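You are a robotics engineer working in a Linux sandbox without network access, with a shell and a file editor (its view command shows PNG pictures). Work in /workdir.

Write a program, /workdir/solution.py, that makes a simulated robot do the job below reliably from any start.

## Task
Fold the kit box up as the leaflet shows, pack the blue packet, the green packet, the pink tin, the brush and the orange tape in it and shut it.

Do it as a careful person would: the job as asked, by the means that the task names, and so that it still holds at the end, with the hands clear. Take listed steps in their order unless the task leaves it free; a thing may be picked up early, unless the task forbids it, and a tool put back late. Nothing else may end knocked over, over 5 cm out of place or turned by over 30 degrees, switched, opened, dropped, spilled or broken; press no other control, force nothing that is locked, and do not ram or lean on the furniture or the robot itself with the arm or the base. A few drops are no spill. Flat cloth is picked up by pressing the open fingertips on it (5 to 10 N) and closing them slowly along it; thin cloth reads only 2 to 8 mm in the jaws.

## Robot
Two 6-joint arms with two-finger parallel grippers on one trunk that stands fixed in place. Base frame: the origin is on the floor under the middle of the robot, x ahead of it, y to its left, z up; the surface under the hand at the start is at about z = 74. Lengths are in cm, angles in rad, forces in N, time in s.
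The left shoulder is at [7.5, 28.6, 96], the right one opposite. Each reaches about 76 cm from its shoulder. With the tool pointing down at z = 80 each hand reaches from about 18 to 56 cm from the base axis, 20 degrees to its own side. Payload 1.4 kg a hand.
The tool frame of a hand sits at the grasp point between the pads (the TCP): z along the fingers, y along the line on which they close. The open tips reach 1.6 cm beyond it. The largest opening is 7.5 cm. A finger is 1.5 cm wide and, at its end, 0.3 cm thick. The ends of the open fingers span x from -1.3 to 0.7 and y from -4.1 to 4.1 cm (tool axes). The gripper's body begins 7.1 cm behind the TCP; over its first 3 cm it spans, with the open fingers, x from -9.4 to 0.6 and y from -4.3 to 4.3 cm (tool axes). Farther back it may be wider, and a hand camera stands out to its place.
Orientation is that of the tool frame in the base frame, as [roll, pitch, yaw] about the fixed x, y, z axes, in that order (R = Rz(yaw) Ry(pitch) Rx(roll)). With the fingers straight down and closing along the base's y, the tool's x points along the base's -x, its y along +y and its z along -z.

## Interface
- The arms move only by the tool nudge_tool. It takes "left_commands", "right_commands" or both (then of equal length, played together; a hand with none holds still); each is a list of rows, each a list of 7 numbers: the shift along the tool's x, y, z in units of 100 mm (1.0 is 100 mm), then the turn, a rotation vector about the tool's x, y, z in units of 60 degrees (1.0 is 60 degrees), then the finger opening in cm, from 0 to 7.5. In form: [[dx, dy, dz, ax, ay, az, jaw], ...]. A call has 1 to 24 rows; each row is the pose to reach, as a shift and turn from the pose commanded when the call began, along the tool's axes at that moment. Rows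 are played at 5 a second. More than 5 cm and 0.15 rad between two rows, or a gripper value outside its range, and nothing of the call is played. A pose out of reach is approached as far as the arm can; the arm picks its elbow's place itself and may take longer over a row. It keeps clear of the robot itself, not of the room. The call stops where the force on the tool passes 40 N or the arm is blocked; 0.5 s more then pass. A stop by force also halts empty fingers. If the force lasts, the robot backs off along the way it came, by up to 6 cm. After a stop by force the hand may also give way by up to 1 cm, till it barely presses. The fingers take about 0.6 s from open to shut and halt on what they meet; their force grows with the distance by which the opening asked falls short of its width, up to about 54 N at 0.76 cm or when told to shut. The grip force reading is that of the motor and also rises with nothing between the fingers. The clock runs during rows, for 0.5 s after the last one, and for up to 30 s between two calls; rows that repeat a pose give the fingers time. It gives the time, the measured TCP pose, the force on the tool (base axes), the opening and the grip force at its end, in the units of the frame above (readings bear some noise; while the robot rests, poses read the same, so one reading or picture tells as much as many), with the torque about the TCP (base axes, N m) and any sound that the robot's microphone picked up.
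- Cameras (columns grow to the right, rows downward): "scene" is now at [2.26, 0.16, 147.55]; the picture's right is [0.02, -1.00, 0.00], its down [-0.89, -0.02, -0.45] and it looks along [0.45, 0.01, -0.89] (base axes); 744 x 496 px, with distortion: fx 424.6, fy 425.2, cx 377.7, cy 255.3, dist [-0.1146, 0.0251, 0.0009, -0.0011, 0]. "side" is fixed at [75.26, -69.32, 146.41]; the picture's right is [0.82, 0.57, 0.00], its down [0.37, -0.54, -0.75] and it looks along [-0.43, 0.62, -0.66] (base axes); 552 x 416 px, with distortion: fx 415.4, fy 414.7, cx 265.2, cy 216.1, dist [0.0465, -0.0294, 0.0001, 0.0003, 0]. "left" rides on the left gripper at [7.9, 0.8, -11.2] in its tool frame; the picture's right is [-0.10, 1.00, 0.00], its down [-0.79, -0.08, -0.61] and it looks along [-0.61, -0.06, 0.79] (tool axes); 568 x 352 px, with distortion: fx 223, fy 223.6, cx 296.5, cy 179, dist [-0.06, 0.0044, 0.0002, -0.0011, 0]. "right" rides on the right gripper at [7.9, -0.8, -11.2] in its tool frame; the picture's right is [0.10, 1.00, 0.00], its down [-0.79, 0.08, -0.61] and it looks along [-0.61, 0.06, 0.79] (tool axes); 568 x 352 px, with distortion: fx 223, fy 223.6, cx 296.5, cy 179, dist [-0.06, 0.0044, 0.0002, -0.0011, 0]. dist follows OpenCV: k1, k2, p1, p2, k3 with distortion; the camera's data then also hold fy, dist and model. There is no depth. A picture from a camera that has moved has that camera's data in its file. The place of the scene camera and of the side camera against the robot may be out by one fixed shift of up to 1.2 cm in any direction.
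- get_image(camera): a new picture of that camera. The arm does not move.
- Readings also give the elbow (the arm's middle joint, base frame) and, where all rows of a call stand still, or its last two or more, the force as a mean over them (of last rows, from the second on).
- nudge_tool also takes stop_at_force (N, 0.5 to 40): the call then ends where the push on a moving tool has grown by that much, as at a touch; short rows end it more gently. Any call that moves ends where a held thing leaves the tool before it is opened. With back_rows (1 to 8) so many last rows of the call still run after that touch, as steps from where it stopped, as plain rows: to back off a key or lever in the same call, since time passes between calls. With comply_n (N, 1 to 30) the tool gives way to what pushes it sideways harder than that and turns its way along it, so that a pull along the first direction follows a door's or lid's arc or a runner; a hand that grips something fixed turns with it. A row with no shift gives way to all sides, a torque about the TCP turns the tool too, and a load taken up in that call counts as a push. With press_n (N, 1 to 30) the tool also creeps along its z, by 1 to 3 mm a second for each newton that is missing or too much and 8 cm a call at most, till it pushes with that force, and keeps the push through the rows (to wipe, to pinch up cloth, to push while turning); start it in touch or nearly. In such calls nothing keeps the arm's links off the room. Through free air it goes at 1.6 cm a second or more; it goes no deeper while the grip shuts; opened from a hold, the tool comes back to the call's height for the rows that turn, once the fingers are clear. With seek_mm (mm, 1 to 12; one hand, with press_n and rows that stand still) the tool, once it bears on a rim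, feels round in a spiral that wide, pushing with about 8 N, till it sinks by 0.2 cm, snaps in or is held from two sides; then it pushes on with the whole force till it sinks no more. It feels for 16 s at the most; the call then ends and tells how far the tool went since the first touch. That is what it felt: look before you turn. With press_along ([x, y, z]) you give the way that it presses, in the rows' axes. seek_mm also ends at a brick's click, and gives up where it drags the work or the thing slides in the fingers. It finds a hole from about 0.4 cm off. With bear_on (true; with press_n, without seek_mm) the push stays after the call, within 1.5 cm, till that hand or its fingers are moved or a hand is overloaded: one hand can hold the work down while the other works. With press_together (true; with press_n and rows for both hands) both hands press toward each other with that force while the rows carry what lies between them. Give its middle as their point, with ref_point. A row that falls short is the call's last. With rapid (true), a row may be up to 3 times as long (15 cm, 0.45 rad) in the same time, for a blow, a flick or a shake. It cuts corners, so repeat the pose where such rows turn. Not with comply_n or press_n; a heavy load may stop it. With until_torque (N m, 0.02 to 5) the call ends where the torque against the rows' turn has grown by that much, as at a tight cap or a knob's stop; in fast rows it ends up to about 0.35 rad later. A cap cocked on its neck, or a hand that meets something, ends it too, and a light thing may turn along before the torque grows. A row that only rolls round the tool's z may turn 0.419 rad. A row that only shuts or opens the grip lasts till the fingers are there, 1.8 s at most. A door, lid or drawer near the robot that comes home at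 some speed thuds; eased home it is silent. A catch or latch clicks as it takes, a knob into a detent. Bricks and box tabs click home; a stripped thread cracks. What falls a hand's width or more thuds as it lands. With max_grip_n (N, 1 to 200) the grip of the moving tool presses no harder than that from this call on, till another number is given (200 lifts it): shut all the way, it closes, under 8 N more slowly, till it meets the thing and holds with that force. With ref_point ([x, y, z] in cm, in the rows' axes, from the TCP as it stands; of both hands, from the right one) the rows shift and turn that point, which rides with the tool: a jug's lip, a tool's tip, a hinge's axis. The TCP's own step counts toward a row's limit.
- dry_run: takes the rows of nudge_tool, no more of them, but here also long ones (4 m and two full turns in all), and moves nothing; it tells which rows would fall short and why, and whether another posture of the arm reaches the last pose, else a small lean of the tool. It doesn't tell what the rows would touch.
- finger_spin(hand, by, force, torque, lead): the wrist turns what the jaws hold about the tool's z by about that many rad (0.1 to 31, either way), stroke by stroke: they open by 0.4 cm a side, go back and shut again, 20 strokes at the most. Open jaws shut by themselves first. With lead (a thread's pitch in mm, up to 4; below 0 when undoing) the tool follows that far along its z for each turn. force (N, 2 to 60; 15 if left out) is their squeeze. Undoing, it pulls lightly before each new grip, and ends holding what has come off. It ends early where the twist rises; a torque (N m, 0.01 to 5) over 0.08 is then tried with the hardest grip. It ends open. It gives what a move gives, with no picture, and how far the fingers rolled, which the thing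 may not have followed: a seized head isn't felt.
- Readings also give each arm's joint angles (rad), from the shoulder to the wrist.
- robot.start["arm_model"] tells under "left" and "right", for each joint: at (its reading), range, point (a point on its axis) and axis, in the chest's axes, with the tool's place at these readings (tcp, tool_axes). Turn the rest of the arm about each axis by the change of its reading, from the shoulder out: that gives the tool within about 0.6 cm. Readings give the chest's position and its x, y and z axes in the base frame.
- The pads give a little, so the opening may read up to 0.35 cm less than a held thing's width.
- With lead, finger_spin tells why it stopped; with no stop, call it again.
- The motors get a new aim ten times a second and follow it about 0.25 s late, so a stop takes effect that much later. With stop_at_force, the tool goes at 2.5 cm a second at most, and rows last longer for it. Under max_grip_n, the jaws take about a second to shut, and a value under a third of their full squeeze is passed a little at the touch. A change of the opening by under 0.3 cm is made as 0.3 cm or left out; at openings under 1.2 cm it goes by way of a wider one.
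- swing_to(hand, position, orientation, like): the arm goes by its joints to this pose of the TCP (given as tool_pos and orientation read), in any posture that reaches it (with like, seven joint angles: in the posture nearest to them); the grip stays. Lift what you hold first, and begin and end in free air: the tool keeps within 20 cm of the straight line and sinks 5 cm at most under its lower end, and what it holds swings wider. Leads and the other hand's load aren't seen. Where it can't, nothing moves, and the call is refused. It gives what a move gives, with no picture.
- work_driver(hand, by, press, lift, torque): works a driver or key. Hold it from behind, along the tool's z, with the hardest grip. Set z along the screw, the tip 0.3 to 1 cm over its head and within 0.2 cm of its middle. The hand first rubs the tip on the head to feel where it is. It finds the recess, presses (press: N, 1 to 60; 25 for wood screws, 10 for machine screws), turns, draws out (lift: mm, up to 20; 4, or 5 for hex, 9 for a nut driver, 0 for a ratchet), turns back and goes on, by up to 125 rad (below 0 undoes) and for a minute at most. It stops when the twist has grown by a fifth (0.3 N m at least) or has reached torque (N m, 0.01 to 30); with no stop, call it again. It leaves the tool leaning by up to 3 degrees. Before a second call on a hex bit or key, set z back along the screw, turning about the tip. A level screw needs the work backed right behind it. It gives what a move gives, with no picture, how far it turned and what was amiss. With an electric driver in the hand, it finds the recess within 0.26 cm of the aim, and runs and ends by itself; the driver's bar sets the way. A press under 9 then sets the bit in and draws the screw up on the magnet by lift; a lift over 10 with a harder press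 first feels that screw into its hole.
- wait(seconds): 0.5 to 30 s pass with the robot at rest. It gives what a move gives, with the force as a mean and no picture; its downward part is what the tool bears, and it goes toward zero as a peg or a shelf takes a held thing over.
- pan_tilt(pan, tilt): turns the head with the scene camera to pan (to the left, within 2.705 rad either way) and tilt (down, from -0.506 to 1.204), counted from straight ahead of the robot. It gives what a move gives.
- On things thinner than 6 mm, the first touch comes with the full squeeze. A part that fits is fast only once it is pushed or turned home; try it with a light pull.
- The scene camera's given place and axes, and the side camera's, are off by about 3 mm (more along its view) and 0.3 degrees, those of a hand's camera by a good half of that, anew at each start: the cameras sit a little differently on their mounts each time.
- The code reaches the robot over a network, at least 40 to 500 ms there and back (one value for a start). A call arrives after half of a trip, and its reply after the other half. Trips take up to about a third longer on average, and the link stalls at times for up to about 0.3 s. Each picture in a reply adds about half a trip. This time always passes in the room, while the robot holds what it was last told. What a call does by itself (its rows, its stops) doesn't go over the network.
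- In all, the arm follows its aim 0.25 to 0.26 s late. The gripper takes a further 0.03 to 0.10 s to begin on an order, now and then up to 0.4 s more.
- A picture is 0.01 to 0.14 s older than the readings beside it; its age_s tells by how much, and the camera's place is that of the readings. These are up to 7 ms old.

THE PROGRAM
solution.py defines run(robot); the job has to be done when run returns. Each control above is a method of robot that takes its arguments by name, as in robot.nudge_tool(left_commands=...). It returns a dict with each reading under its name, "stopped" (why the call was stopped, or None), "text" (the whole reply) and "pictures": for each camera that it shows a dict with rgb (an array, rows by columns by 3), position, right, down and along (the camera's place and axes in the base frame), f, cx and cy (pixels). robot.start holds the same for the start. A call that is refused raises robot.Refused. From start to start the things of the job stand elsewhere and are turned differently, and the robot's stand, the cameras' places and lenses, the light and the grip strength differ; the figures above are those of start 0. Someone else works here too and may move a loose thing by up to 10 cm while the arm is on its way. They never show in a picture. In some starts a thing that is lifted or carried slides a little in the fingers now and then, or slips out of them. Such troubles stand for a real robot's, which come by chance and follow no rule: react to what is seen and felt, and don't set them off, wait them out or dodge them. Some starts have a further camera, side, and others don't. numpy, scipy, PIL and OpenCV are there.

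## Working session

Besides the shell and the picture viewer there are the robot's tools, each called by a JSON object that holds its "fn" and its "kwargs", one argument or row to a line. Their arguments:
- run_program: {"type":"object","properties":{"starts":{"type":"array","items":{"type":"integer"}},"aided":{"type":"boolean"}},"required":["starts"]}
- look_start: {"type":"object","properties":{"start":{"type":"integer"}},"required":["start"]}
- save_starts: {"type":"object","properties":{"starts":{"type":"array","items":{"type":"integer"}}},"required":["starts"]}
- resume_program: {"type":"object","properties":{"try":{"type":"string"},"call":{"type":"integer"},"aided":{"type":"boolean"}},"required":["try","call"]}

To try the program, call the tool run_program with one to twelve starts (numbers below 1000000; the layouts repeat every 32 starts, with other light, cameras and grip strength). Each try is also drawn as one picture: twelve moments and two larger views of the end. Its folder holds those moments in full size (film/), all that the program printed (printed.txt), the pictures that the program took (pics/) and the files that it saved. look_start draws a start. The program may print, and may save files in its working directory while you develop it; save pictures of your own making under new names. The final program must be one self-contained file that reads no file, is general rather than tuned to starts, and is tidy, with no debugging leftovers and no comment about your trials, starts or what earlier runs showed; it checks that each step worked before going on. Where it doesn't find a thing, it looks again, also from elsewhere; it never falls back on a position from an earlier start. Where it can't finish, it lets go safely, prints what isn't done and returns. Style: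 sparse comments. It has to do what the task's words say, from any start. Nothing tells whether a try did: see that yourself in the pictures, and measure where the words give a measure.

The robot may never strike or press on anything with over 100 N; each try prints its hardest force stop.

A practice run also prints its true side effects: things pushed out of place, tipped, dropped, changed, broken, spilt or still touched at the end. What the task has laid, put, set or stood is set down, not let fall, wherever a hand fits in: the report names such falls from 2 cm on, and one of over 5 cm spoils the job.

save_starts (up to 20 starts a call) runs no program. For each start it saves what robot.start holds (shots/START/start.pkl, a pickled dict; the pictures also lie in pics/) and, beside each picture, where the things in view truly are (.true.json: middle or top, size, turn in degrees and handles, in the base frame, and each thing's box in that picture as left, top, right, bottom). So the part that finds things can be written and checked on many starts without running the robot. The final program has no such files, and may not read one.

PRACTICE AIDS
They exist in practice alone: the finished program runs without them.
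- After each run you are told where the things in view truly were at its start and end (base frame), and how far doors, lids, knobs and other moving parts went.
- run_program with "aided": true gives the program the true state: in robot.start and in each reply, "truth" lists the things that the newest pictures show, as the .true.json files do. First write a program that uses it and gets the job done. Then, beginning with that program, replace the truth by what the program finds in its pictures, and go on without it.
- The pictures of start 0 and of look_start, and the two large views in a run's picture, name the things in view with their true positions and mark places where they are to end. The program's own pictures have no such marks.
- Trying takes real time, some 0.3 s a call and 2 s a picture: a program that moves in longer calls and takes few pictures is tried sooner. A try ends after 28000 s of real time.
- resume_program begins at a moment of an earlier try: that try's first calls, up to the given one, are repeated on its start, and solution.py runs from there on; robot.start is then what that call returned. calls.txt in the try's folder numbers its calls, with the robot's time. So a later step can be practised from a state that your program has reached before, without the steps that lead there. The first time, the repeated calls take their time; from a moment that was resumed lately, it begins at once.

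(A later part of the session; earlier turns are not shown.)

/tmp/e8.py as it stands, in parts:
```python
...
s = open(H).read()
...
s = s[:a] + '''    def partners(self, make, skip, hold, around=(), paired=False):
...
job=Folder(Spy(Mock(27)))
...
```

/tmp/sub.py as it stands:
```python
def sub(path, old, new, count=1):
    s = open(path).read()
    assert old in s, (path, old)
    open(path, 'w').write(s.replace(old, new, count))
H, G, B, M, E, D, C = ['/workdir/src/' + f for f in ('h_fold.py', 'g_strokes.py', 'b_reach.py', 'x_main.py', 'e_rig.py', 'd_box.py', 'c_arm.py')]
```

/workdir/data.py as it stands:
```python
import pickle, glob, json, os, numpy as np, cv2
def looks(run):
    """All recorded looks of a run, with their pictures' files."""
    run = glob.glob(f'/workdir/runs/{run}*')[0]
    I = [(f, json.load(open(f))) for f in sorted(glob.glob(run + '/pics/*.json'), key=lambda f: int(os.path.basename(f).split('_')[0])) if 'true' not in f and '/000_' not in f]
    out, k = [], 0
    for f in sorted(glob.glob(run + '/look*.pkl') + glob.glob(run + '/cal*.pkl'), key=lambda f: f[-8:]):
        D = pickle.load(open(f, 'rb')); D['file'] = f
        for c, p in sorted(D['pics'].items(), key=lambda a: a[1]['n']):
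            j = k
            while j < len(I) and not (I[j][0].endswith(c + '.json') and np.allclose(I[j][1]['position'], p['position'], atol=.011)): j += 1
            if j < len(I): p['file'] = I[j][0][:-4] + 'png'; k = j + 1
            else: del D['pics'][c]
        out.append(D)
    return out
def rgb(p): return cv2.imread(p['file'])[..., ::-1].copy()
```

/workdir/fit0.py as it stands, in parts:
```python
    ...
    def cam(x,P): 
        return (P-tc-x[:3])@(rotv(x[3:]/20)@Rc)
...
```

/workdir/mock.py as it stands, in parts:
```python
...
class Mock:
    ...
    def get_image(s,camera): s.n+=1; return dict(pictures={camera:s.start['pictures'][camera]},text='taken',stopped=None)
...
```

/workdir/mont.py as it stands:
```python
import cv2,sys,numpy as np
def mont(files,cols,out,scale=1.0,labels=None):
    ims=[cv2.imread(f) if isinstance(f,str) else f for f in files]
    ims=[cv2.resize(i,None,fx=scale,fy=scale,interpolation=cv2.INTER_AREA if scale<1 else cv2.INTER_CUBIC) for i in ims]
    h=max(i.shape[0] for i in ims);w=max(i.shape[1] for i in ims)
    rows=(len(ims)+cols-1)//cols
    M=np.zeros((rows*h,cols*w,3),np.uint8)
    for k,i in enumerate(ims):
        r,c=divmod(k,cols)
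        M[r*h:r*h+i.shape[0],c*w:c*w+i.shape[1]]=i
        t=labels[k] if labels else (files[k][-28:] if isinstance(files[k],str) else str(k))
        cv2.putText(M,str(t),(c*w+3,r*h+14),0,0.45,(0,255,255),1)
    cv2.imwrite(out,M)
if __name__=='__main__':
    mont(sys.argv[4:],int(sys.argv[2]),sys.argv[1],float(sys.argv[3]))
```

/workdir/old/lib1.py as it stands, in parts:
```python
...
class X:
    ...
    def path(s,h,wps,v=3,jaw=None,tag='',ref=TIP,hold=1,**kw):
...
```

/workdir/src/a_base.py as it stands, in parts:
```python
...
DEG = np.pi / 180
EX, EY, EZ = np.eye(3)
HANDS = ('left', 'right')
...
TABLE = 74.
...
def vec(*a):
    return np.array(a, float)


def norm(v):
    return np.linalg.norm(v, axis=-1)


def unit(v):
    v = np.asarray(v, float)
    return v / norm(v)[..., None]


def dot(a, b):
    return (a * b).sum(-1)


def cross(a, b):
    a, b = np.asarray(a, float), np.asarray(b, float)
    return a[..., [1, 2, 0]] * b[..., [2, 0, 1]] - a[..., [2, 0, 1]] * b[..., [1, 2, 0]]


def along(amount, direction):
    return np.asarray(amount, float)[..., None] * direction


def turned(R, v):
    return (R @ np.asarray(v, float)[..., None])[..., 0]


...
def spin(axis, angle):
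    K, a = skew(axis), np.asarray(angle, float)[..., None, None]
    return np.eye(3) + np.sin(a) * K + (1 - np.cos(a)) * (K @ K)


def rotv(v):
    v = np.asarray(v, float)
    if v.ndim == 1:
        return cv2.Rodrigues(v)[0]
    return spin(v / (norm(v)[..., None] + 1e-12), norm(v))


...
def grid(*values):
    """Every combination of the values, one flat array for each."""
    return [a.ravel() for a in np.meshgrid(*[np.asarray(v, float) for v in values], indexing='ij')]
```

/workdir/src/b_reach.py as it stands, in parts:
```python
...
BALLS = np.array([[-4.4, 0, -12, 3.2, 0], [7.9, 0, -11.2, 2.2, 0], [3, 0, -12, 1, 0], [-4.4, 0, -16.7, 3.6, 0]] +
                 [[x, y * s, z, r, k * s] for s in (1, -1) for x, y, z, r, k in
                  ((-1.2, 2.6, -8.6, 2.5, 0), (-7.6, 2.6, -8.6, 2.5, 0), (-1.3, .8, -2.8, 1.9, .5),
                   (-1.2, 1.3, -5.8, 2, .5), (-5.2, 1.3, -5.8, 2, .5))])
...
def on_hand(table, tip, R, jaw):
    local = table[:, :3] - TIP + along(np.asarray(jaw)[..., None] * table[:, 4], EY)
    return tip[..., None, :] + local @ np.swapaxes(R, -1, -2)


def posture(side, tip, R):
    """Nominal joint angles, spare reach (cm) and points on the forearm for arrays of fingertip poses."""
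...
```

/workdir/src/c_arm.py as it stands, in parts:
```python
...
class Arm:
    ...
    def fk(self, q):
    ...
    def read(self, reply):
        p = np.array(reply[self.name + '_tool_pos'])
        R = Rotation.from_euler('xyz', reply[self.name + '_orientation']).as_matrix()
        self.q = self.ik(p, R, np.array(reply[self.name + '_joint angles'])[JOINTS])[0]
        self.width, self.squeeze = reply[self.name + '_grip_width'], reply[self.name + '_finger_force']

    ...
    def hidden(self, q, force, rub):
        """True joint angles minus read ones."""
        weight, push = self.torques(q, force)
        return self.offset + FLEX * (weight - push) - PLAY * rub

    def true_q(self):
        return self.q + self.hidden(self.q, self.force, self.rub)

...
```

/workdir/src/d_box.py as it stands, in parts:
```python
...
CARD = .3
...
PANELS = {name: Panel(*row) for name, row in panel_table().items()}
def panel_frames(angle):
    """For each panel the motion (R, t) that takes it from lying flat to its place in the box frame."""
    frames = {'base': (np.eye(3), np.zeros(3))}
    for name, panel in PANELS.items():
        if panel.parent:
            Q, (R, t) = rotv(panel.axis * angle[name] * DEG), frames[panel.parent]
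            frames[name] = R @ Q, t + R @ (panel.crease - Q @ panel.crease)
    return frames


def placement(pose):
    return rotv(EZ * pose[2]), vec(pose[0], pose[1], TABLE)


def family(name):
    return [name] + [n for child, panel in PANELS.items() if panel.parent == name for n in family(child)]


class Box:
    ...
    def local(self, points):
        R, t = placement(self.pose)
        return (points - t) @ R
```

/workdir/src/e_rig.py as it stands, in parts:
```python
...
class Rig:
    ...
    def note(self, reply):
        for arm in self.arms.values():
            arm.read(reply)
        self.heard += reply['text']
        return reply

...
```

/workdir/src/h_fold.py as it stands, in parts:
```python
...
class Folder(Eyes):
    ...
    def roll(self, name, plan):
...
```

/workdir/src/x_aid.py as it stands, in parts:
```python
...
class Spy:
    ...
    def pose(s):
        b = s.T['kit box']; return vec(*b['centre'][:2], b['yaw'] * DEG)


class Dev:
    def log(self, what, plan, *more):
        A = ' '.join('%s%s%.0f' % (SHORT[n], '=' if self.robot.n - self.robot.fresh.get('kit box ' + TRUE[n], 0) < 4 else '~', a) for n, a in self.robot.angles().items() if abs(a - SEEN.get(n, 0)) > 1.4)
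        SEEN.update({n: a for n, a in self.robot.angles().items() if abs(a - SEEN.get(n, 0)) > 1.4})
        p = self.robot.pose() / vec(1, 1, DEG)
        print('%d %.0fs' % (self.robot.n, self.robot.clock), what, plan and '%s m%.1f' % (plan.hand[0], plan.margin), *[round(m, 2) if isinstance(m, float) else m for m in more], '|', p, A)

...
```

```bash
cd /workdir; python3 - <<'E'
import sys; sys.path.append('/tmp')
from sub import *
sub(D,"""            Q, (R, t) = rotv(panel.axis * angle[name] * DEG), frames[panel.parent]
            frames[name] = R @ Q, t + R @ (panel.crease - Q @ panel.crease)""","""            Q, (R, t) = rotv(along(angle[name] * DEG, panel.axis)), frames[panel.parent]
            frames[name] = R @ Q, t + turned(R, panel.crease - Q @ panel.crease)""") if D.endswith('d_box.py') else print('D is',D)
E
cat /tmp/sub.py
cat > src/d_view.py <<'E'

# ---------------------------------------------------------------- pictures

CAMERAS = ('scene', 'left', 'right')
TONES = np.array([(0, 0), (.17, -.27), (-.24, -.15)])    # grey, card, table, as log(red / green), log(blue / green)
SHROUD = np.vstack([BALLS + vec(0, 0, 0, .9, 0)] + [[0, .3 * s, 0, 2.1, .5 * s] for s in (1, -1)] + [[-4.4, 0, -8.6, 4.2, 0]])


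def smooth(image, width):
    return cv2.GaussianBlur(np.asarray(image, np.float32), (0, 0), width)


def pick(image, pixels):
    """The picture's values at an array of pixels; nil outside it."""
    flat = np.zeros((-(-pixels[..., 0].size // 2048) * 2048 or 2048, 2), np.float32)
    flat[:pixels[..., 0].size] = pixels.reshape(-1, 2)
    values = cv2.remap(image, flat.reshape(-1, 2048, 2), None, cv2.INTER_LINEAR).reshape(len(flat), -1)
    return values[:pixels[..., 0].size].reshape(pixels.shape[:-1] + image.shape[2:])


def search(score, crowd, jitter, random, rounds=7):
    """The parameters with the highest score, bred from a first crowd of guesses."""
    for k in range(rounds):
        scores = score(crowd)
        elite = crowd[np.argsort(-scores)[:12]]
        crowd = np.vstack([elite[:3], np.repeat(elite, 10, 0) + jitter * .65 ** k * random.normal(size=(10 * len(elite), len(elite[0])))])
    return elite[0], scores.max()


class View:
    """A picture as maps of brightness and of likeness to card and table, and where its camera was."""

    def __init__(self, camera, picture, arms, tally, error):
        self.camera, self.arm, self.dist = camera, arms.get(camera), np.array(picture['dist'], float)
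        self.K = np.array([[picture['f'], 0, picture['cx']], [0, picture['fy'], picture['cy']], [0, 0, 1]])
        R = Rotation.from_matrix(np.c_[picture['right'], picture['down'], picture['along']]).as_matrix()
        p, Q = self.arm.fk(self.arm.q)[:2] if self.arm else (np.zeros(3), np.eye(3))
        self.mount = Q.T @ R, Q.T @ (picture['position'] - p)
        self.q = self.arm and self.arm.true_q() - self.arm.offset
        self.place(error)

        logs = np.log(smooth(picture['rgb'], .7) + 4)
        tone, light = logs[..., ::2] - logs[..., 1:2], logs.mean(2)
        tally += np.histogram2d(*tone[::3, ::3][light[::3, ::3] > 3].T, 160, [(-.8, .8)] * 2)[0]
        density, shifts = np.log(smooth(tally / tally.sum(), 2) + 2e-5), np.array(grid(*[np.arange(-.25, .25, .005)] * 2)).T
        cast = shifts[pick(density, (shifts[:, None] + TONES)[..., ::-1] * 100 + 79.5).sum(1).argmax()]
        self.tone = (tone - cast).astype(np.float32)
        card, table = np.moveaxis(self.tone @ np.linalg.inv(TONES[1:]), -1, 0)
        grey = smooth(card + table, 1) < .5
        odd = smooth(np.maximum.reduce([-card, -table, card + table - 1.2]), 1) > .7
        self.robot = cv2.dilate((self.shrouded(arms.values(), light.shape) & grey).astype(np.uint8), np.ones((3, 3))) > 0
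        clear = cv2.erode((~self.robot & ~odd).astype(np.uint8), np.ones((3, 3)), borderValue=0)
        self.maps = np.dstack([card.clip(0, 1), table.clip(0, 1), light, clear]).astype(np.float32)

    def place(self, error):
        """Set the camera's pose, given the errors of the arm's six joints and of the mount."""
        p, R, P, A = self.arm.fk(self.q + error[:6]) if self.arm else (np.zeros(3), np.eye(3), 0, np.zeros((6, 3)))
        self.R, self.C = R @ rotv(error[9:]) @ self.mount[0], p + R @ (self.mount[1] + error[6:9])
        self.twists = np.c_[np.r_[cross(A, self.C - P).T, A.T], np.kron(np.eye(2), R)]

    def pixels(self, points):
        x, y, z = np.moveaxis((points - self.C) @ self.R, -1, 0)
        x, y, (k1, k2, p1, p2, k3) = x / z.clip(.5), y / z.clip(.5), self.dist
        r = np.minimum(x * x + y * y, 3.5)
        g = 1 + r * (k1 + r * (k2 + r * k3)) + 9 * (z < 1)
        bent = np.stack([x * g + 2 * p1 * x * y + p2 * (r + 2 * x * x), y * g + p1 * (r + 2 * y * y) + 2 * p2 * x * y], -1)
        return bent * self.K[[0, 1], [0, 1]] + self.K[:2, 2]

    def shrouded(self, arms, shape):
        """The pixels that may show the robot."""
        balls = []
        for arm in arms:
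            tip, R = arm.pose()
            balls.append(np.c_[on_hand(SHROUD, tip, R, arm.width), SHROUD[:, 3]])
            joints = np.vstack([tip + R @ vec(-4.4, 0, -18), posture(arm.side, tip, R)[2], vec(6, 30 * arm.side, 96)])
            if arm is not self.arm:
                balls.append(np.pad(np.linspace(joints[:-1], joints[1:], 5).reshape(-1, 3), ((0, 0), (0, 1)), constant_values=7.))
        balls = np.vstack(balls)
        middle, radius = (balls[:, :3] - self.C) @ self.R, balls[:, 3]
        spare = np.sqrt(np.maximum(dot(middle, middle) - radius ** 2, 0))
        row, column = grid(range(2, shape[0], 4), range(2, shape[1], 4))
        rays = unit(np.c_[cv2.undistortPoints(np.c_[column, row][:, None], self.K, self.dist)[:, 0], np.ones(len(row))])
        hit = ((rays @ middle.T > spare) & (spare > 2)).any(1).reshape(len(range(2, shape[0], 4)), -1)
        return cv2.resize(hit.astype(np.uint8), shape[::-1]) > 0

    def likeness(self, points, kind):
        """From -1 to 1, how much these points look like card (0) or table (1); nil where they are hidden."""
        values = pick(self.maps, self.pixels(points))
        return (2 * values[..., kind] - 1) * values[..., 3]


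def outline_samples():
    """Points on the panels' edges: panel, place, outward direction, whether it is a crease."""
    rows = []
    for i, (name, panel) in enumerate(PANELS.items()):
        hinged = [p for n, p in PANELS.items() if p.parent and name in (n, p.parent)]
        for a, b in zip(panel.corners, np.roll(panel.corners, -1, 0)):
            for share in np.linspace(0, 1, 2 * int(norm(b - a) / .75) + 1)[1::2]:
                p = a + (b - a) * share
                if not (name == 'inner' and p[1] < -19.8 and 3.6 < abs(p[0]) < 7.8):
                    rows.append((i, p, cross(unit(b - a), EZ), any(abs((p - h.crease) @ h.out) < .01 and np.ptp((h.corners - p) @ h.axis)
                                                                   >= 2 * abs(((h.corners - p) @ h.axis)).max() - np.ptp(h.corners @ h.axis)
                                                                   for h in hinged)))
    return [np.array(column) for column in zip(*rows)]


NAMES = list(PANELS)
OWNER, SPOT, OUTWARD, HINGED = outline_samples()
KIN = np.array([[other in family(name) for other in NAMES] for name in NAMES])
FENCES = np.array([np.resize([np.r_[n[:2], -n @ a] for a, b in zip(p.corners, np.roll(p.corners, -1, 0))
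                              for n in [cross(unit(b - a), EZ)]], (6, 3)).T for p in PANELS.values()], np.float32)


def stacked_frames(pose, angles):
    """All panels' motions into the base frame, for an array of sets of angles."""
    frames, (Q, s) = panel_frames(dict(zip(NAMES, angles.T))), placement(pose)
    R = np.stack([np.broadcast_to(R, (len(angles), 3, 3)) for R, t in frames.values()], 1)
    t = np.stack([np.broadcast_to(t, (len(angles), 3)) for R, t in frames.values()], 1)
    return Q @ R, t @ Q.T + s


def first_hit(R, t, origin, points):
    """At what share of the way to each point its ray first meets a panel; infinite if it meets none."""
    start = ((origin - t)[..., None, :] @ R).astype(np.float32)
    ray = (points - origin)[:, None].astype(np.float32) @ R.astype(np.float32)
    share = (CARD / 2 - start[..., 2]) / (ray[..., 2] + 1e-9)
    where = start + share[..., None] * ray
    where[..., 2] = 1
    return np.where(((where @ FENCES).max(-1) < 0) & (share > 0), share, np.inf).min(1)


class Outline:
    """The box's edges as a view would show them, for an array of sets of angles."""

    def __init__(self, view, pose, angles, chosen=slice(None)):
        frames, hinged = stacked_frames(pose, angles), HINGED[chosen]
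        R, t = (a[:, OWNER[chosen]] for a in frames)
        point, out, face = turned(R, SPOT[chosen]) + t, turned(R, OUTWARD[chosen]), R[..., 2]
        face = along(-np.sign(dot(face, point - view.C)) * np.where((dot(out, point - view.C) < 0) & ~hinged, -1, 1), face)
        self.view, self.point = view, point + CARD / 2 * face
        ray = self.point - view.C
        across = cross(unit(ray), cross(out, face))
        self.normal = along(np.sign(dot(across, out + face)), unit(across + 1e-9))
        self.scale = np.maximum(ray @ view.R[:, 2], .5 * norm(ray)) / view.K[0, 0]
        hit = first_hit(*frames, view.C, self.point + along(.1 + 1.5 * self.scale, self.normal))
        self.free, self.hinged = np.isinf(hit), hinged
        self.weight = ((hit - 1) * norm(ray) > -.7) * np.minimum(1, 1.3 * norm(across)) * (self.free | ~hinged | (abs(face[..., 2]) > .95))

    def evidence(self, reach):
        """For each edge point and each offset of up to so many pixels: log odds of the edge lying there."""
        first = self.view.pixels(self.point)
        step = self.view.pixels(self.point + along(self.scale, self.normal)) - first
        profile = pick(self.view.maps, first[..., None, :] + np.arange(-reach - 3., reach + 4)[:, None] * step[..., None, :])

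        def at(kind, *offsets):
            return np.mean([profile[..., 3 + k:2 * reach + 4 + k, kind] for k in offsets], 0)

        inside, outside = at(0, -3, -2, -1), at(0, 1, 2, 3)
        contour = 3.5 * (inside - outside) - 1.3
        contrast = np.minimum(abs(at(2, -1, -2) - at(2, 1, 2)), .3) * 7 - .4
        groove = np.minimum(np.minimum(at(2, -3), at(2, 3)) - at(2, 0), .12) * 8 - .15
        within = np.where(self.hinged[:, None], groove.clip(-.15), contrast) - 2 * (np.minimum(inside, at(0, 2, 3)) < .4)
        return np.where(self.free[..., None], contour, within).clip(-1.5) * at(3, -3, 0, 3) ** 4 * self.weight[..., None]

    def support(self, reach):
        return (self.evidence(reach) - .4 * np.linspace(-1, 1, 2 * reach + 1) ** 2 * self.weight[..., None]).max(-1).sum(-1)

    def offsets(self, reach):
        """How far out each edge is seen, in cm, and how clearly."""
        evidence = self.evidence(reach)[0]
        i = (evidence - .7 * np.linspace(-1, 1, 2 * reach + 1) ** 2).argmax(1).clip(1, 2 * reach - 1)
        a, b, c = (evidence[np.arange(len(i)), i + k] for k in (-1, 0, 1))
        return (i - reach + np.clip((a - c) / np.minimum(2 * (a - 2 * b + c), -1e-6), -.7, .7)) * self.scale[0], b
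E
cat > src/f_eyes.py <<'E'

# ---------------------------------------------------------------- watching the box

MOUNT = np.r_[[.13] * 3, [.17 * DEG] * 3]
UNKNOWN = np.r_[[DEG] * 6, [.6] * 3, [.3 * DEG] * 3, [2 * DEG] * 6, MOUNT, [2 * DEG] * 6, MOUNT]
UNSTEADY = dict(scene=np.r_[[DEG] * 6, MOUNT / 6], left=np.r_[vec(.1, .1, .1, .3, .3, .3) * DEG, MOUNT / 6])
UNSTEADY['right'] = UNSTEADY['left']
GROUPS = [['side+'], ['side-'], ['front', 'top', 'inner'], ['back', 'lid'], ['wing+'], ['wing-'], ['flap']] + [[n] for n in NAMES if 'ear' in n]


class Eyes(Rig):
    """Keeps the box's pose and angles, and the errors of the cameras and joints, fitted to the pictures."""

    def __init__(self, robot):
        super().__init__(robot)
        self.tally = {camera: np.zeros((160, 160)) for camera in CAMERAS}
        self.error, self.spread = np.zeros(36), np.diag(np.r_[9, 9, 1, UNKNOWN ** 2])
        self.doubt, self.tucked = dict.fromkeys(PANELS, .3), False

    def view(self, camera):
        picture = self.note(self.robot.get_image(camera=camera))['pictures'][camera]
        return View(camera, picture, self.arms, self.tally[camera], self.error.reshape(3, 12)[CAMERAS.index(camera)])

    def expect(self, name, angle, doubt=15.):
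        self.box.angle[name], self.doubt[name] = angle, doubt

    def angles(self):
        return np.array([[self.box.angle[name] for name in NAMES]])

    def probes(self, view):
        """Points that should look like card (1) or not (-1), on the panels whose angles are sure."""
        sure = ~KIN[[self.doubt[name] > 8 for name in NAMES]].any(0)
        outline = Outline(view, self.box.pose, self.angles(), np.flatnonzero(sure[OWNER])[::2])
        point, normal, free = outline.point[0], outline.normal[0], outline.free[0] & ~outline.hinged
        points = [point[~free][::2]] + [point[free] + k * normal[free] for k in (-.3, -1.2, .3, 1.2)]
        return np.vstack(points), np.repeat((.6, 1, 1, -1, -1), [len(p) for p in points])

    def locate(self, views, shift, turn):
        """Search for the box's pose within about so many cm and radians; gives how well the best one fits."""
        probes = [(view, self.box.local(points), signs) for view in views for points, signs in [self.probes(view)]]
        spread, old = vec(shift, shift, turn), self.box.pose

        def score(poses):
            R, t = np.swapaxes(spin(EZ, poses[:, 2]), 1, 2), np.c_[poses[:, :2], np.full(len(poses), TABLE)][:, None]
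            return sum(view.likeness(points @ R + t, 0) @ signs for view, points, signs in probes) - dot(*[(poses - old) / spread] * 2)

        crowd = old + spread * self.random.normal(size=(int(150 * shift), 3))
        self.box.pose, best = search(score, np.vstack([old, crowd]), vec(1, 1, .05) * shift ** .5 * .8, self.random)
        return best

    def align(self, view, noise):
        """A first guess of the error of a hand camera that is not calibrated yet."""
        points, signs = self.probes(view)
        own = slice(3 + 12 * CAMERAS.index(view.camera), None)
        root = np.linalg.cholesky(self.spread[own, own][:12, :12])

        def score(draws):
            twist = draws @ (view.twists @ root).T
            return view.likeness((points - view.C - twist[:, None, :3]) @ rotv(twist[:, 3:]) + view.C, 0) @ signs - dot(draws, draws) / 2

        return root @ search(score, self.random.normal(size=(600, 12)), .5, self.random, 8)[0]

    def scan(self, views, group):
        """Try other angles for a group of creases; gives whether the pictures speak for a change."""
        index, doubt = [NAMES.index(name) for name in group], np.array([self.doubt[name] for name in group])
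        old, chosen = self.angles(), np.flatnonzero(KIN[index[0]][OWNER] & ~HINGED)
        low, high = -50 if 'ear' in group[0] else -10 if 'lid' in group else -3, 112

        def score(values):
            angles = np.repeat(old, len(values), 0)
            angles[:, index] = values
            far = dot(*[(values - old[0, index]) / np.maximum(doubt, 4)] * 2)
            return (sum(Outline(view, self.box.pose, angles, chosen[::2]).support(2 if view.arm else 1) for view in views)
                    - 2.5 * np.log(1 + far / 2) - 99 * ((values < low) | (values > high)).any(1))

        if len(group) == 1:
            crowd, rounds = np.arange(low, high, 3.)[:, None], 1
        else:
            scale = np.where(np.arange(300) % 2, 1, 2.5)[:, None] * np.maximum(doubt, 3)
            crowd, rounds = np.clip(old[0, index] + scale * self.random.normal(size=(300, len(group))), low, high), 3
            crowd = crowd[:300 if doubt.max() > 8 else 60]
        best = search(score, np.vstack([old[0, index], crowd]), 3., self.random, rounds)[0]
        for name, angle, was in zip(group, best, old[0, index]):
            self.box.angle[name] = angle
            self.doubt[name] = max(self.doubt[name], abs(angle - was))

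    def refine(self, views, prior, guess, reaches):
        """Fit everything to the edges; gives the share of the box's contour that is seen where it should be."""
        n, cameras = len(NAMES), [12 * CAMERAS.index(view.camera) for view in views]
        noise = np.zeros(12 * len(views))
        x, mean = np.r_[self.box.pose, guess, self.angles()[0], noise], np.r_[prior[:3], self.error, prior[3:], noise]
        known = np.diag(np.r_[np.ones(39), [self.doubt[name] for name in NAMES], np.ravel([UNSTEADY[v.camera] for v in views])] ** -2.)
        known[:39, :39] = np.linalg.inv(self.spread)
        for reach in reaches:
            angles, rows = x[None, 39:39 + n], []
            R, t = (a[0] for a in stacked_frames(x[:3], angles))
            axes, creases = turned(R, [p.axis for p in PANELS.values()]), turned(R, [p.crease for p in PANELS.values()]) + t
            for k, (view, c) in enumerate(zip(views, cameras)):
                own = slice(39 + n + 12 * k, 51 + n + 12 * k)
                view.place(x[3 + c:15 + c] + x[own])
                outline = Outline(view, x[:3], angles)
                (offset, clarity), point, normal = outline.offsets(reach + 2 * bool(view.arm)), outline.point[0], outline.normal[0]
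                J = np.zeros((len(point), len(x)))
                J[:, :3] = np.c_[normal[:, :2], cross(point - vec(*x[:2], 0), normal)[:, 2]]
                J[:, 3 + c:15 + c] = J[:, own] = -np.c_[normal, cross(point - view.C, normal)] @ view.twists
                J[:, 40:39 + n] = (dot(cross(axes, point[:, None] - creases), normal[:, None]) * KIN.T[OWNER])[:, 1:] * DEG
                sigma = np.hypot(outline.scale[0], np.where(outline.free[0] & ~HINGED, .06, .13))
                rows.append((J / sigma[:, None], offset / sigma, clarity, outline.free[0] & ~HINGED))
            J, offset, clarity, free = (np.concatenate(a) for a in zip(*rows))
            step = np.zeros(len(x))
            for width in (reach / 1.5, reach / 2.5, reach / 3.5):
                weight = .4 * np.clip(clarity, 0, 1.5) * (clarity > .15) / (1 + ((offset - J @ step) / max(width, 1.2)) ** 2) ** 2
                total = known + J.T @ (J * weight[:, None])
                step = np.linalg.solve(total, J.T @ (weight * offset) - known @ (x - mean))
            x = x + step
        seen = free & (abs(clarity) > .3)
        self.debug = seen, clarity, offset - J @ step
        return x, np.linalg.inv(total), ((clarity > .3) & (abs(offset - J @ step) < 2))[seen].sum() / (seen.sum() + 5)

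    def fit(self, views, shift=1.5, learn=False):
        """Update the box from pictures, if they agree with it."""
        prior, guess = np.r_[self.box.pose, self.angles()[0]], self.error.copy()
        if learn:
            for view in views:
                if view.arm:
                    c = 12 * CAMERAS.index(view.camera)
                    guess[c:c + 12] += self.align(view, None)
        else:
            self.locate(views, shift, shift / 25)
            self.spread[:3, :3] += np.diag(vec(1, 1, .05) ** 2)
            prior[:3] = self.box.pose
            self.box.pose = self.refine(views, prior, guess, (4, 3))[0][:3] if False else self.box.pose
            for group in GROUPS:
                if not (self.tucked and 'front' in group[0]):
                    self.scan(views, group)
        x, spread, share = self.refine(views, prior, guess, (6, 4, 3, 3) if learn else (4, 3, 2))
        self.box.pose, self.spread = x[:3], spread[:39, :39]
        for name, angle, doubt in zip(NAMES, x[39:], np.sqrt(np.diag(spread))[39:]):
            self.box.angle[name], self.doubt[name] = angle, doubt
        self.error = x[3:39]
        return share
E
cat > /tmp/ev.py <<'E'
import sys,time,pickle; sys.path.insert(0,'/workdir')
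src=''.join(open('/workdir/src/'+f+'.py').read() for f in 'a_base b_reach c_arm d_box d_room d_view e_rig f_eyes'.split())
open('/tmp/built.py','w').write(src); sys.path.insert(0,'/tmp')
from built import *
import data, cam
from mont import mont
np.set_printoptions(precision=2,suppress=True,linewidth=220)
class Fake:
    def __init__(s,start): s.start=start
def load(job,D,cams=None):
    for h in HANDS: job.arms[h].__dict__.update(D['arms'][h]); job.arms[h].offset=job.error.reshape(3,12)[CAMERAS.index(h)][:6].copy()
    return [View(c,{**p,'rgb':data.rgb(p)},job.arms,job.tally[c],job.error.reshape(3,12)[CAMERAS.index(c)]) for c,p in D['pics'].items() if c!='side' and (cams is None or c in cams)]
def draw(job,view,rgb,scale=1.5,mask=True):
    im=rgb[...,::-1].copy()
    if mask: im[view.maps[...,3]<.5]=im[view.maps[...,3]<.5]*.6+np.array([60,0,0])
    im=cv2.resize(im,None,fx=scale,fy=scale,interpolation=cv2.INTER_CUBIC)
    o=Outline(view,job.box.pose,job.angles()); off,cl=o.offsets(2)
    for p,w,c,f in zip(view.pixels(o.point[0]),o.weight[0],cl,o.free[0]):
        if w>0 and abs(p).max()<2000: cv2.circle(im,(int((p[0]+.5)*scale),int((p[1]+.5)*scale)),1,((0,255,0) if f else (255,255,0)) if c>.3 else (0,0,255) if c<-.3 else (160,160,160),-1)
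    return im
E
cat > /tmp/t1.py <<'E'
exec(open('/tmp/ev.py').read())
print(len(OWNER),HINGED.sum())
st=cam.start(27); job=Eyes(Fake(st)); L=data.looks('034')
t=time.time(); v=View('scene',st['pictures']['scene'],job.arms,job.tally['scene'],job.error[:12]); print('view',time.time()-t)
job.box=Box(vec(43,0,0)); t=time.time(); print(job.locate([v],8,.3),job.box.pose,time.time()-t, L[0]['pose'])
ims=[]
print(job.fit([v],learn=True),job.box.pose,job.error[:12]); ims.append(draw(job,v,st['pictures']['scene']['rgb'],1)[100:452,100:668])
for D in L[:12]:
    t=time.time(); V=load(job,D); s=job.fit(V,learn=True); c=CAMERAS.index(V[0].camera); e=job.error.reshape(3,12)[c]
    print('%.2f %.1fs'%(s,time.time()-t),job.box.pose-D['pose'],e[:6]/DEG,e[6:9],e[9:]/DEG)
    ims.append(draw(job,V[0],data.rgb(D['pics'][V[0].camera]),1))
for h in HANDS: print(L[13]['arms'][h]['offset']/DEG)
print(np.sqrt(np.diag(job.spread))[:3], job.error[6:12])
pickle.dump((job.error,job.spread,job.tally),open('/tmp/cal27.pkl','wb'))
mont(ims[:12],3,'/workdir/v/a.png',1)
E
python3 /tmp/t1.py
```

```text
def sub(path, old, new, count=1):
    s = open(path).read()
    assert old in s, (path, old)
    open(path, 'w').write(s.replace(old, new, count))
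H, G, B, M, E, D, C = ['/workdir/src/' + f for f in ('h_fold.py', 'g_strokes.py', 'b_reach.py', 'x_main.py', 'e_rig.py', 'd_box.py', 'c_arm.py')]
797 539
view 0.05282258987426758
336.64171534165996 [44.49 -6.34  0.08] 0.09671688079833984 [44.3  -5.6   0.09]
0.9521531100478469 [43.79 -6.18  0.08] [ 0.    0.    0.    0.    0.    0.    0.03 -0.01 -0.72  0.    0.   -0.  ]
0.96 0.1s [-0.23 -0.16 -0.01] [-0.89 -0.29  0.22 -0.23 -1.77  4.38] [ 0.01 -0.02  0.  ] [ 0.01 -0.   -0.02]
0.94 0.1s [-0.18 -0.25 -0.01] [-0.82 -0.27  0.2  -0.25 -1.63  4.56] [-0.04 -0.03 -0.01] [ 0.02 -0.03 -0.02]
0.90 0.1s [-0.19 -0.4  -0.01] [-0.62 -0.24  0.24 -0.34 -1.64  4.77] [-0.04 -0.05 -0.02] [ 0.01 -0.05 -0.02]
0.95 0.1s [-0.09 -0.44 -0.01] [-0.59 -0.18  0.16 -0.41 -1.58  4.88] [-0.04 -0.07 -0.  ] [-0.   -0.04 -0.01]
0.95 0.1s [ 0.   -0.24 -0.01] [-0.96  0.05 -0.03 -0.25 -1.67  4.45] [-0.06 -0.05 -0.02] [-0.03 -0.09 -0.01]
0.93 0.1s [ 0.06 -0.25 -0.01] [-0.97  0.2  -0.23 -0.16 -1.67  4.43] [-0.06 -0.05 -0.01] [-0.03 -0.09 -0.01]
0.94 0.1s [ 0.03 -0.26 -0.01] [-2.05  0.33 -0.45  0.3  -2.52  2.24] [-0.01 -0.   -0.  ] [-0.02  0.01  0.02]
0.85 0.1s [ 0.06 -0.23 -0.01] [-2.04  0.1  -0.08  0.06 -2.45  2.37] [-0.08 -0.01 -0.03] [-0.03 -0.01  0.02]
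0.85 0.1s [-0.   -0.18 -0.01] [-1.69  0.05 -0.13  0.26 -2.5   2.81] [-0.15 -0.08 -0.01] [-0.04 -0.09  0.05]
0.86 0.1s [-0.04 -0.14 -0.01] [-1.53 -0.   -0.04  0.2  -2.27  2.98] [-0.14 -0.1  -0.01] [-0.04 -0.04  0.06]
0.91 0.1s [-0.03  0.02 -0.01] [-1.25  0.11 -0.17  0.21 -2.22  3.22] [-0.11 -0.13 -0.01] [-0.04 -0.04  0.07]
0.86 0.1s [-0.06  0.02 -0.01] [-1.23  0.05 -0.07  0.18 -2.26  3.27] [-0.11 -0.13 -0.02] [-0.05 -0.05  0.07]
[-0.99 -0.15  0.24 -0.14 -1.38  4.89]
[-1.    0.52 -0.57  0.52 -2.46  2.72]
[0.19 0.22 0.  ] [ 0.44  0.54 -0.76  0.01  0.   -0.  ]
```

View /workdir/v/a.png

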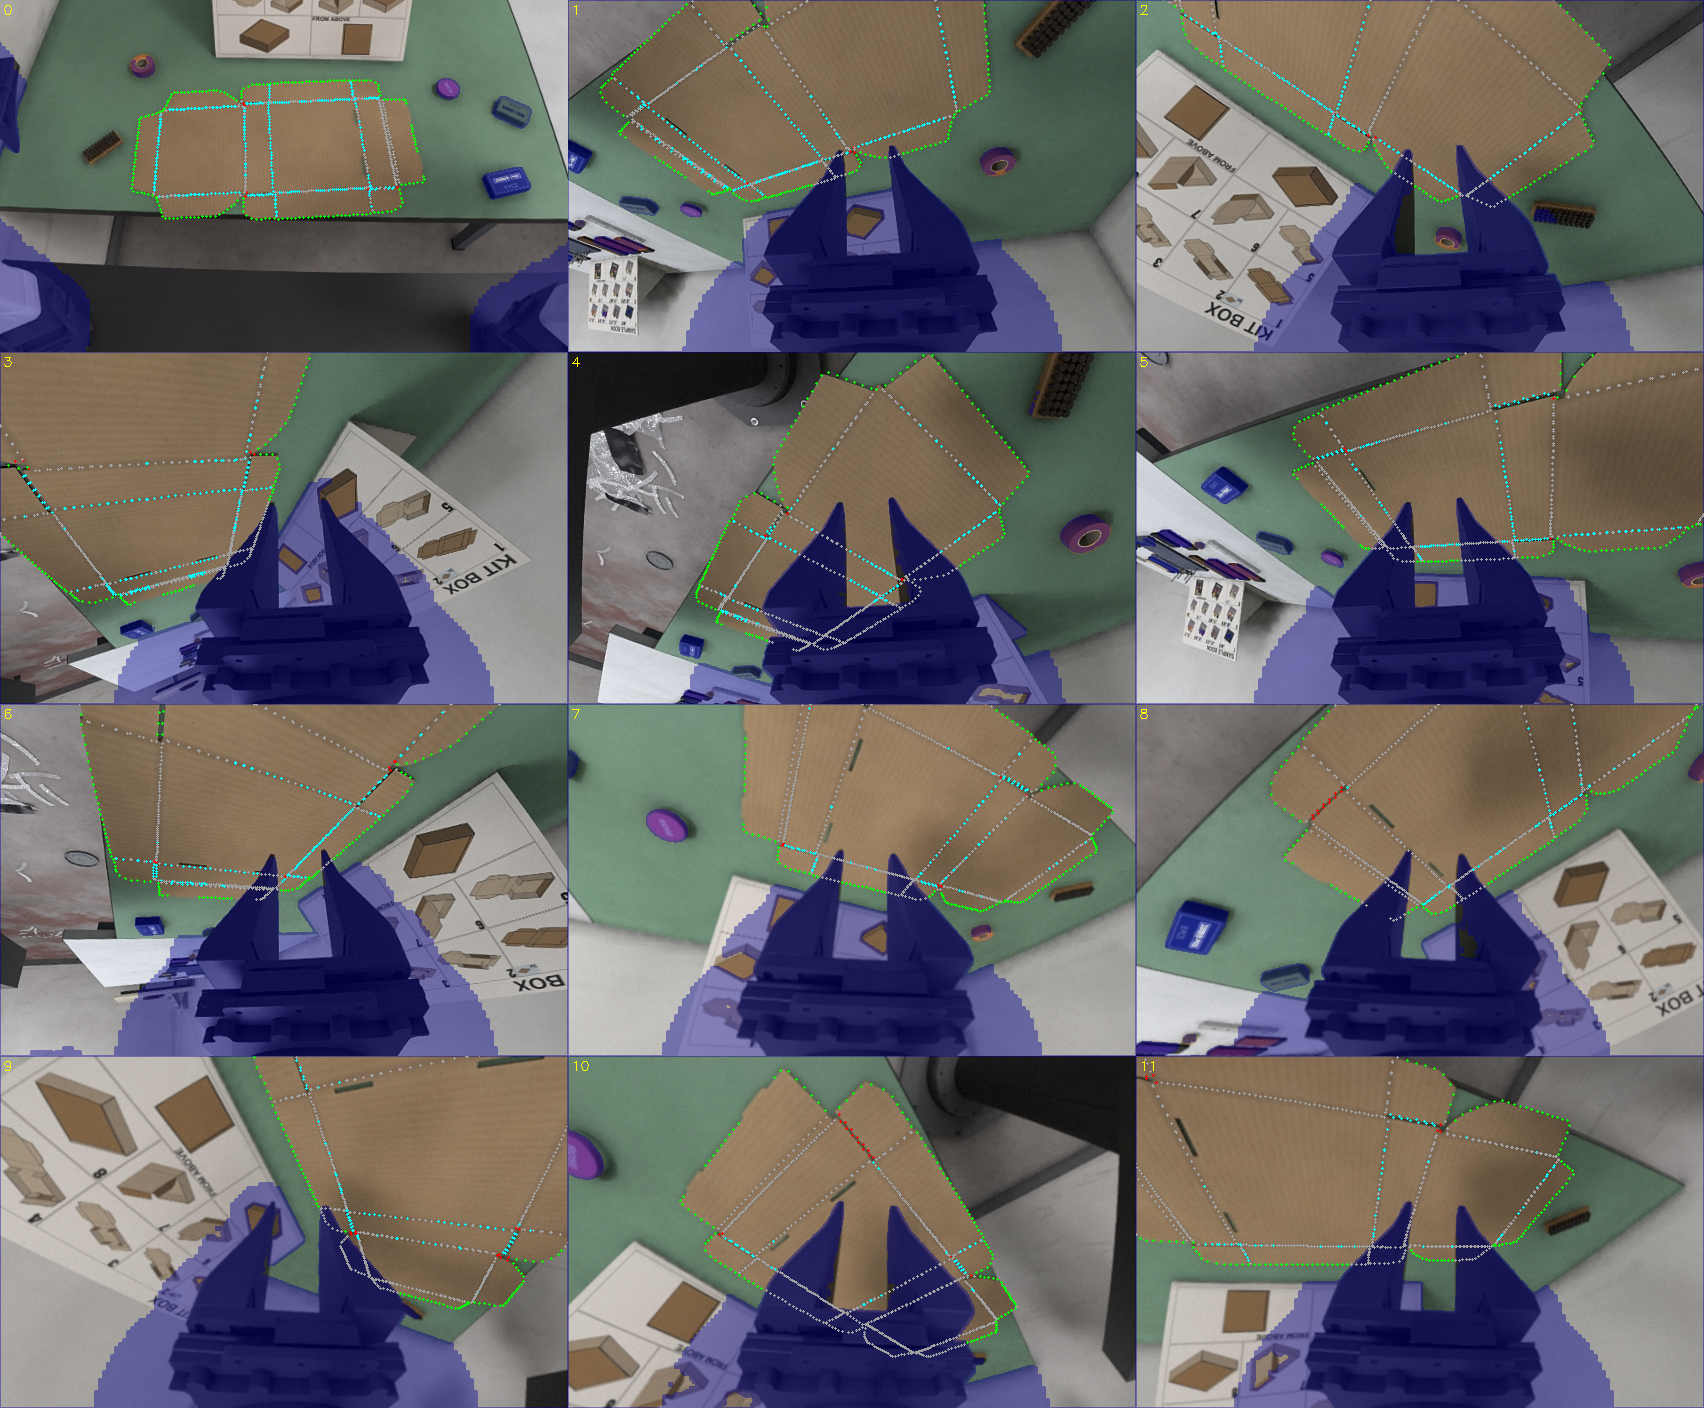

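```bash
cd /workdir; python3 - <<'E'
import sys; sys.path.append('/tmp')
from sub import *
sub('src/d_view.py',"along(.1 + 1.5 * self.scale, self.normal)","along(.32 + self.scale, self.normal)")
E
cat > /tmp/t2.py <<'E'
exec(open('/tmp/ev.py').read())
st=cam.start(27); job=Eyes(Fake(st)); job.error,job.spread,job.tally=pickle.load(open('/tmp/cal27.pkl','rb'))
SEQ=dict(a=('034',lambda n:40<n<165),b=('042',lambda n:n<290 and not(178<=n<=190 or 215<=n<=230)),c=('046',lambda n:n<470),d=('051',lambda n:n<660),e=('060',lambda n:True),f=('061',lambda n:True))
SH={n:''.join(w[0] for w in n.split())+(n[-1] if n[-1] in '+-' else n[1:3]) for n in NAMES}
show=[a for a in sys.argv[2:]]; ims=[]; lb=[]; PE=[]; cal=job.error.copy(),job.spread.copy()
for k in sys.argv[1]:
    r,ok=SEQ[k]; L=[D for D in data.looks(r) if 'look' in D['file'] and ok(int(D['file'][-8:-4]))]
    job.box=Box(L[0]['pose']); job.box.angle.update(L[0]['angle']); job.doubt=dict.fromkeys(PANELS,2.); last=L[0]
    for D in L:
        n=int(D['file'][-8:-4]); job.tucked=D['angle']['inner']>90
        if D['wide']: job.box.pose=D['prior'][0].copy()
        names=list(D['names'])
        if k in 'ef' and n>660: names+=['back','lid','flap']
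        for m in NAMES: job.doubt[m]=np.hypot(job.doubt[m],1.5)
        for m in names:
            a=D['prior'][1][m]
            if m=='front' and D['angle']['inner']<30: a=40
            if m in('front','top','inner') and job.tucked: a=dict(front=90,top=80,inner=100)[m]
            if m in('back','lid'): a=D['angle'][m]+job.random.normal()*6
            job.expect(m,a,15 if not (m in('front','top','inner') and job.tucked) else 1)
        t=time.time(); V=load(job,D); s=job.fit(V,4 if D['wide'] else 1.5); t=time.time()-t
        job.error=cal[0].copy(); P=job.spread[:3,:3].copy(); job.spread=cal[1].copy(); job.spread[:3]=0; job.spread[:,:3]=0; job.spread[:3,:3]=P
        A=dict(job.box.angle); T=dict(D['angle'])
        for X in (A,T): X['inner']+=X['top']; X['top']=0
        e=(job.box.pose-D['pose'])/vec(1,1,DEG); PE.append(e)
        err=' '.join('%s %.0f/%.0f(%.0f)'%(SH[m],A[m],T[m],job.doubt[m]) for m in NAMES if abs(A[m]-T[m])>3.5 or m in names and m!='top')
        if err or abs(e[:2]).max()>.3 or s<.75: print(r,n,'%.2f %.1fs'%(s,t),e,err)
        if k+str(n) in show:
            for v in V:
                im=draw(job,v,data.rgb(D['pics'][v.camera]),1.5); ims.append(im[120:648,150:1002] if v.camera=='scene' else im); lb.append(k+str(n))
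PE=np.array(PE); print('pose err mean',PE.mean(0),'sd',PE.std(0),len(PE))
if ims: mont(ims,2,'/workdir/v/a.png',1,lb)
E
python3 /tmp/t1.py | tail -4; python3 /tmp/t2.py abcd
```

```text
0.92 0.1s [-0.05  0.05 -0.01] [-1.21  0.07 -0.07  0.15 -2.26  3.29] [-0.12 -0.12 -0.02] [-0.04 -0.05  0.07]
[-0.99 -0.15  0.24 -0.14 -1.38  4.89]
[-1.    0.52 -0.57  0.52 -2.46  2.72]
[0.19 0.22 0.  ] [ 0.45  0.56 -0.76  0.01  0.   -0.  ]
034 49 0.92 0.3s [-0.08  0.01 -0.88] s- 1/0(2)
034 61 0.93 0.3s [-0.    0.01  0.05] s- 1/0(2)
034 73 0.93 0.3s [-0.    0.02 -0.21] s- 1/0(2)
034 85 0.93 0.3s [-0.09  0.07 -0.09] s- 14/14(2)
034 97 0.94 0.3s [-0.07  0.03 -0.33] s- 25/25(2)
034 117 0.97 0.3s [-0.09 -0.06 -0.05] s- 75/75(1)
034 140 0.93 0.3s [ 0.13 -0.11 -0.22] s+ 11/11(2)
034 152 0.87 0.3s [ 0.13 -0.03 -0.28] s+ 19/23(2)
034 163 0.88 0.3s [-0.06 -0.   -0.76] s+ 74/75(1)
042 193 0.65 0.3s [-0.15  0.04 -0.5 ] s+ 75/159(3) fe+ -1/-64(2)
042 196 0.87 0.3s [ 0.1   0.09 -0.15] s+ 89/90(1)
042 233 0.79 0.3s [ 0.06  0.11 -0.08] s- 89/90(1) fe- -1/-29(2) be- 1/-33(1)
042 238 0.91 0.3s [-0.07  0.1  -0.15] be- 1/-33(2)
042 247 0.91 0.3s [ 0.01  0.1  -0.09] inn 1/2(5) be- 1/-33(2)
042 250 0.91 0.3s [ 0.02  0.1  -0.08] be- 1/-33(2)
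042 259 0.90 0.3s [ 0.    0.1  -0.08] inn 4/5(5) be- 1/-33(2)
042 262 0.90 0.3s [ 0.01  0.1  -0.06] be- 1/-33(2)
042 271 0.91 0.3s [-0.05  0.07 -0.11] inn 7/9(5) be- 1/-33(2)
042 274 0.91 0.3s [-0.03  0.06 -0.1 ] fla 4/0(2) be- 1/-33(2)
042 283 0.90 0.3s [-0.04  0.08 -0.15] inn 13/14(4) fla 4/0(2) be- 1/-33(2)
042 287 0.84 0.3s [-0.08  0.02 -0.21] fla 4/0(2) be- 1/-33(1)
046 308 0.95 0.3s [ 0.02 -0.   -0.6 ] be+ 65/65(1)
046 323 0.96 0.3s [ 0.03  0.09 -0.26] inn 10/14(3)
046 333 0.96 0.3s [-0.   -0.    0.01] be+ 80/81(1)
046 348 0.97 0.3s [-0.03  0.1  -0.43] inn 10/14(3)
046 352 0.94 0.3s [ 0.05 -0.14 -0.37] inn 10/14(3)
046 359 0.90 0.3s [ 0.04 -0.14 -0.62] inn 10/14(3) be- 49/49(1)
046 365 0.97 0.3s [-0.06  0.04 -0.63] inn 10/14(3)
046 369 0.97 0.3s [-0.02 -0.03 -0.55] inn 9/14(3)
046 375 0.97 0.3s [-0.   -0.12  0.08] inn 11/14(3) be- 84/84(1)
046 390 0.95 0.3s [ 0.02 -0.03 -0.45] inn 10/14(3)
046 402 0.96 0.3s [ 0.02  0.05 -0.2 ] fe+ 85/81(1)
046 427 0.88 0.2s [ 0.    0.19 -0.24] s- 92/86(1) fe- 85/84(1)
046 464 0.90 0.3s [-0.06  0.08 -0.04] fro 42/42(2) inn 22/22(9) s+ 84/91(1) fe- 83/89(1)
046 467 0.91 0.3s [-0.09  0.12  0.02] s+ 84/91(1) fe- 84/89(1)
051 484 0.89 0.3s [ 0.06 -0.   -0.55] fro 40/41(2) inn 27/24(10) s+ 86/91(1)
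051 487 0.89 0.3s [-0.04  0.07 -0.58] s+ 85/91(1)
051 507 0.84 0.3s [ 0.01 -0.04 -0.63] fro 89/90(0) inn 179/179(1) fe+ 81/90(2) fe- 83/90(1)
051 513 0.89 0.3s [-0.02  0.04 -0.63] fe+ 81/90(2) fe- 83/90(2)
051 522 0.87 0.3s [-0.11  0.04  0.07] fe+ 81/90(2) w+ 10/10(3) fe- 82/90(2)
051 525 0.87 0.2s [-0.11  0.03  0.08] inn 173/179(2) fe+ 81/90(2) fe- 82/90(2)
051 534 0.83 0.2s [-0.1  -0.    0.15] inn 168/179(2) fe+ 81/90(2) w+ 16/18(2) s- 78/90(2) fe- 82/90(2)
051 537 0.82 0.2s [-0.04 -0.06  0.09] inn 167/179(2) fe+ 81/90(2) s- 78/90(2) fe- 83/90(2)
051 545 0.84 0.2s [-0.06  0.01  0.27] inn 165/179(2) fe+ 81/90(2) w+ 78/78(1) fe- 82/90(2)
051 549 0.78 0.3s [0.01 0.03 0.26] inn 167/179(2) fe+ 82/90(2) fe- 82/90(1)
051 554 0.94 0.3s [-0.04  0.04 -0.68] inn 168/179(2) fe+ 85/90(1) fe- 82/90(1)
051 558 0.96 0.3s [-0.14 -0.05 -0.61] inn 167/179(2) fe+ 84/90(1) fe- 82/90(2)
051 567 0.95 0.3s [-0.17 -0.11 -0.51] inn 167/179(2) fe+ 83/90(2) fe- 82/90(2) w- 20/13(4)
051 570 0.94 0.3s [-0.17 -0.07 -0.43] inn 166/179(2) fe+ 83/90(2) fe- 82/90(2) w- 21/13(3)
051 579 0.95 0.2s [-0.07 -0.04 -0.39] inn 165/179(2) fe+ 83/90(2) w+ 82/78(2) fe- 82/90(2) w- 31/26(2)
051 582 0.93 0.2s [-0.03 -0.   -0.39] inn 164/179(2) fe+ 83/90(2) fe- 82/90(2)
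051 590 0.94 0.2s [-0.04 -0.02 -0.23] inn 164/179(2) fe+ 83/90(2) fe- 82/90(2) w- 75/75(1)
051 593 0.96 0.2s [-0.1  -0.07 -0.19] inn 166/179(2) fe+ 83/90(1) fe- 82/90(2)
051 602 0.96 0.2s [-0.05 -0.03 -0.11] inn 164/179(2) fla 11/16(3) fe+ 83/90(1) fe- 82/90(2)
051 605 0.96 0.2s [-0.03 -0.12 -0.26] inn 164/179(2) fe+ 83/90(1) fe- 82/90(2)
051 613 0.95 0.2s [-0.06 -0.15 -0.65] inn 167/179(2) fla 77/79(1) fe+ 83/90(2) fe- 83/90(2)
051 618 0.93 0.2s [ 0.18  0.14 -0.56] inn 166/179(2) fe+ 82/90(1) fe- 82/90(2)
051 622 0.95 0.2s [-0.04  0.01 -0.57] inn 167/179(2) fe+ 82/90(2) fe- 82/90(2)
051 627 0.95 0.2s [-0.07 -0.04 -0.24] inn 167/179(2) fe+ 82/90(2) w+ 92/93(1) fe- 82/90(2) w- 72/75(2)
051 632 0.94 0.2s [-0.02  0.03 -0.19] inn 168/179(2) fe+ 82/90(1) fe- 82/90(2)
051 636 0.92 0.2s [-0.1  -0.04 -0.12] inn 168/179(2) fe+ 82/90(1) fe- 82/90(2)
051 641 0.91 0.2s [-0.1  -0.06 -0.04] inn 167/179(2) fe+ 82/90(2) fe- 82/90(2) w- 90/92(1)
051 646 0.93 0.2s [ 0.08  0.17 -0.18] inn 166/179(2) fe+ 82/90(1) fe- 81/90(2) w- 71/92(1)
051 650 0.93 0.2s [-0.07 -0.01 -0.2 ] inn 167/179(2) fe+ 82/90(2) fe- 82/90(2) w- 71/92(1)
051 655 0.92 0.2s [-0.13  0.04 -0.24] inn 168/179(2) fla 92/92(1) fe+ 82/90(2) fe- 82/90(2) w- 71/92(1)
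pose err mean [-0.03  0.02 -0.3 ] sd [0.08 0.07 0.29] 113
```

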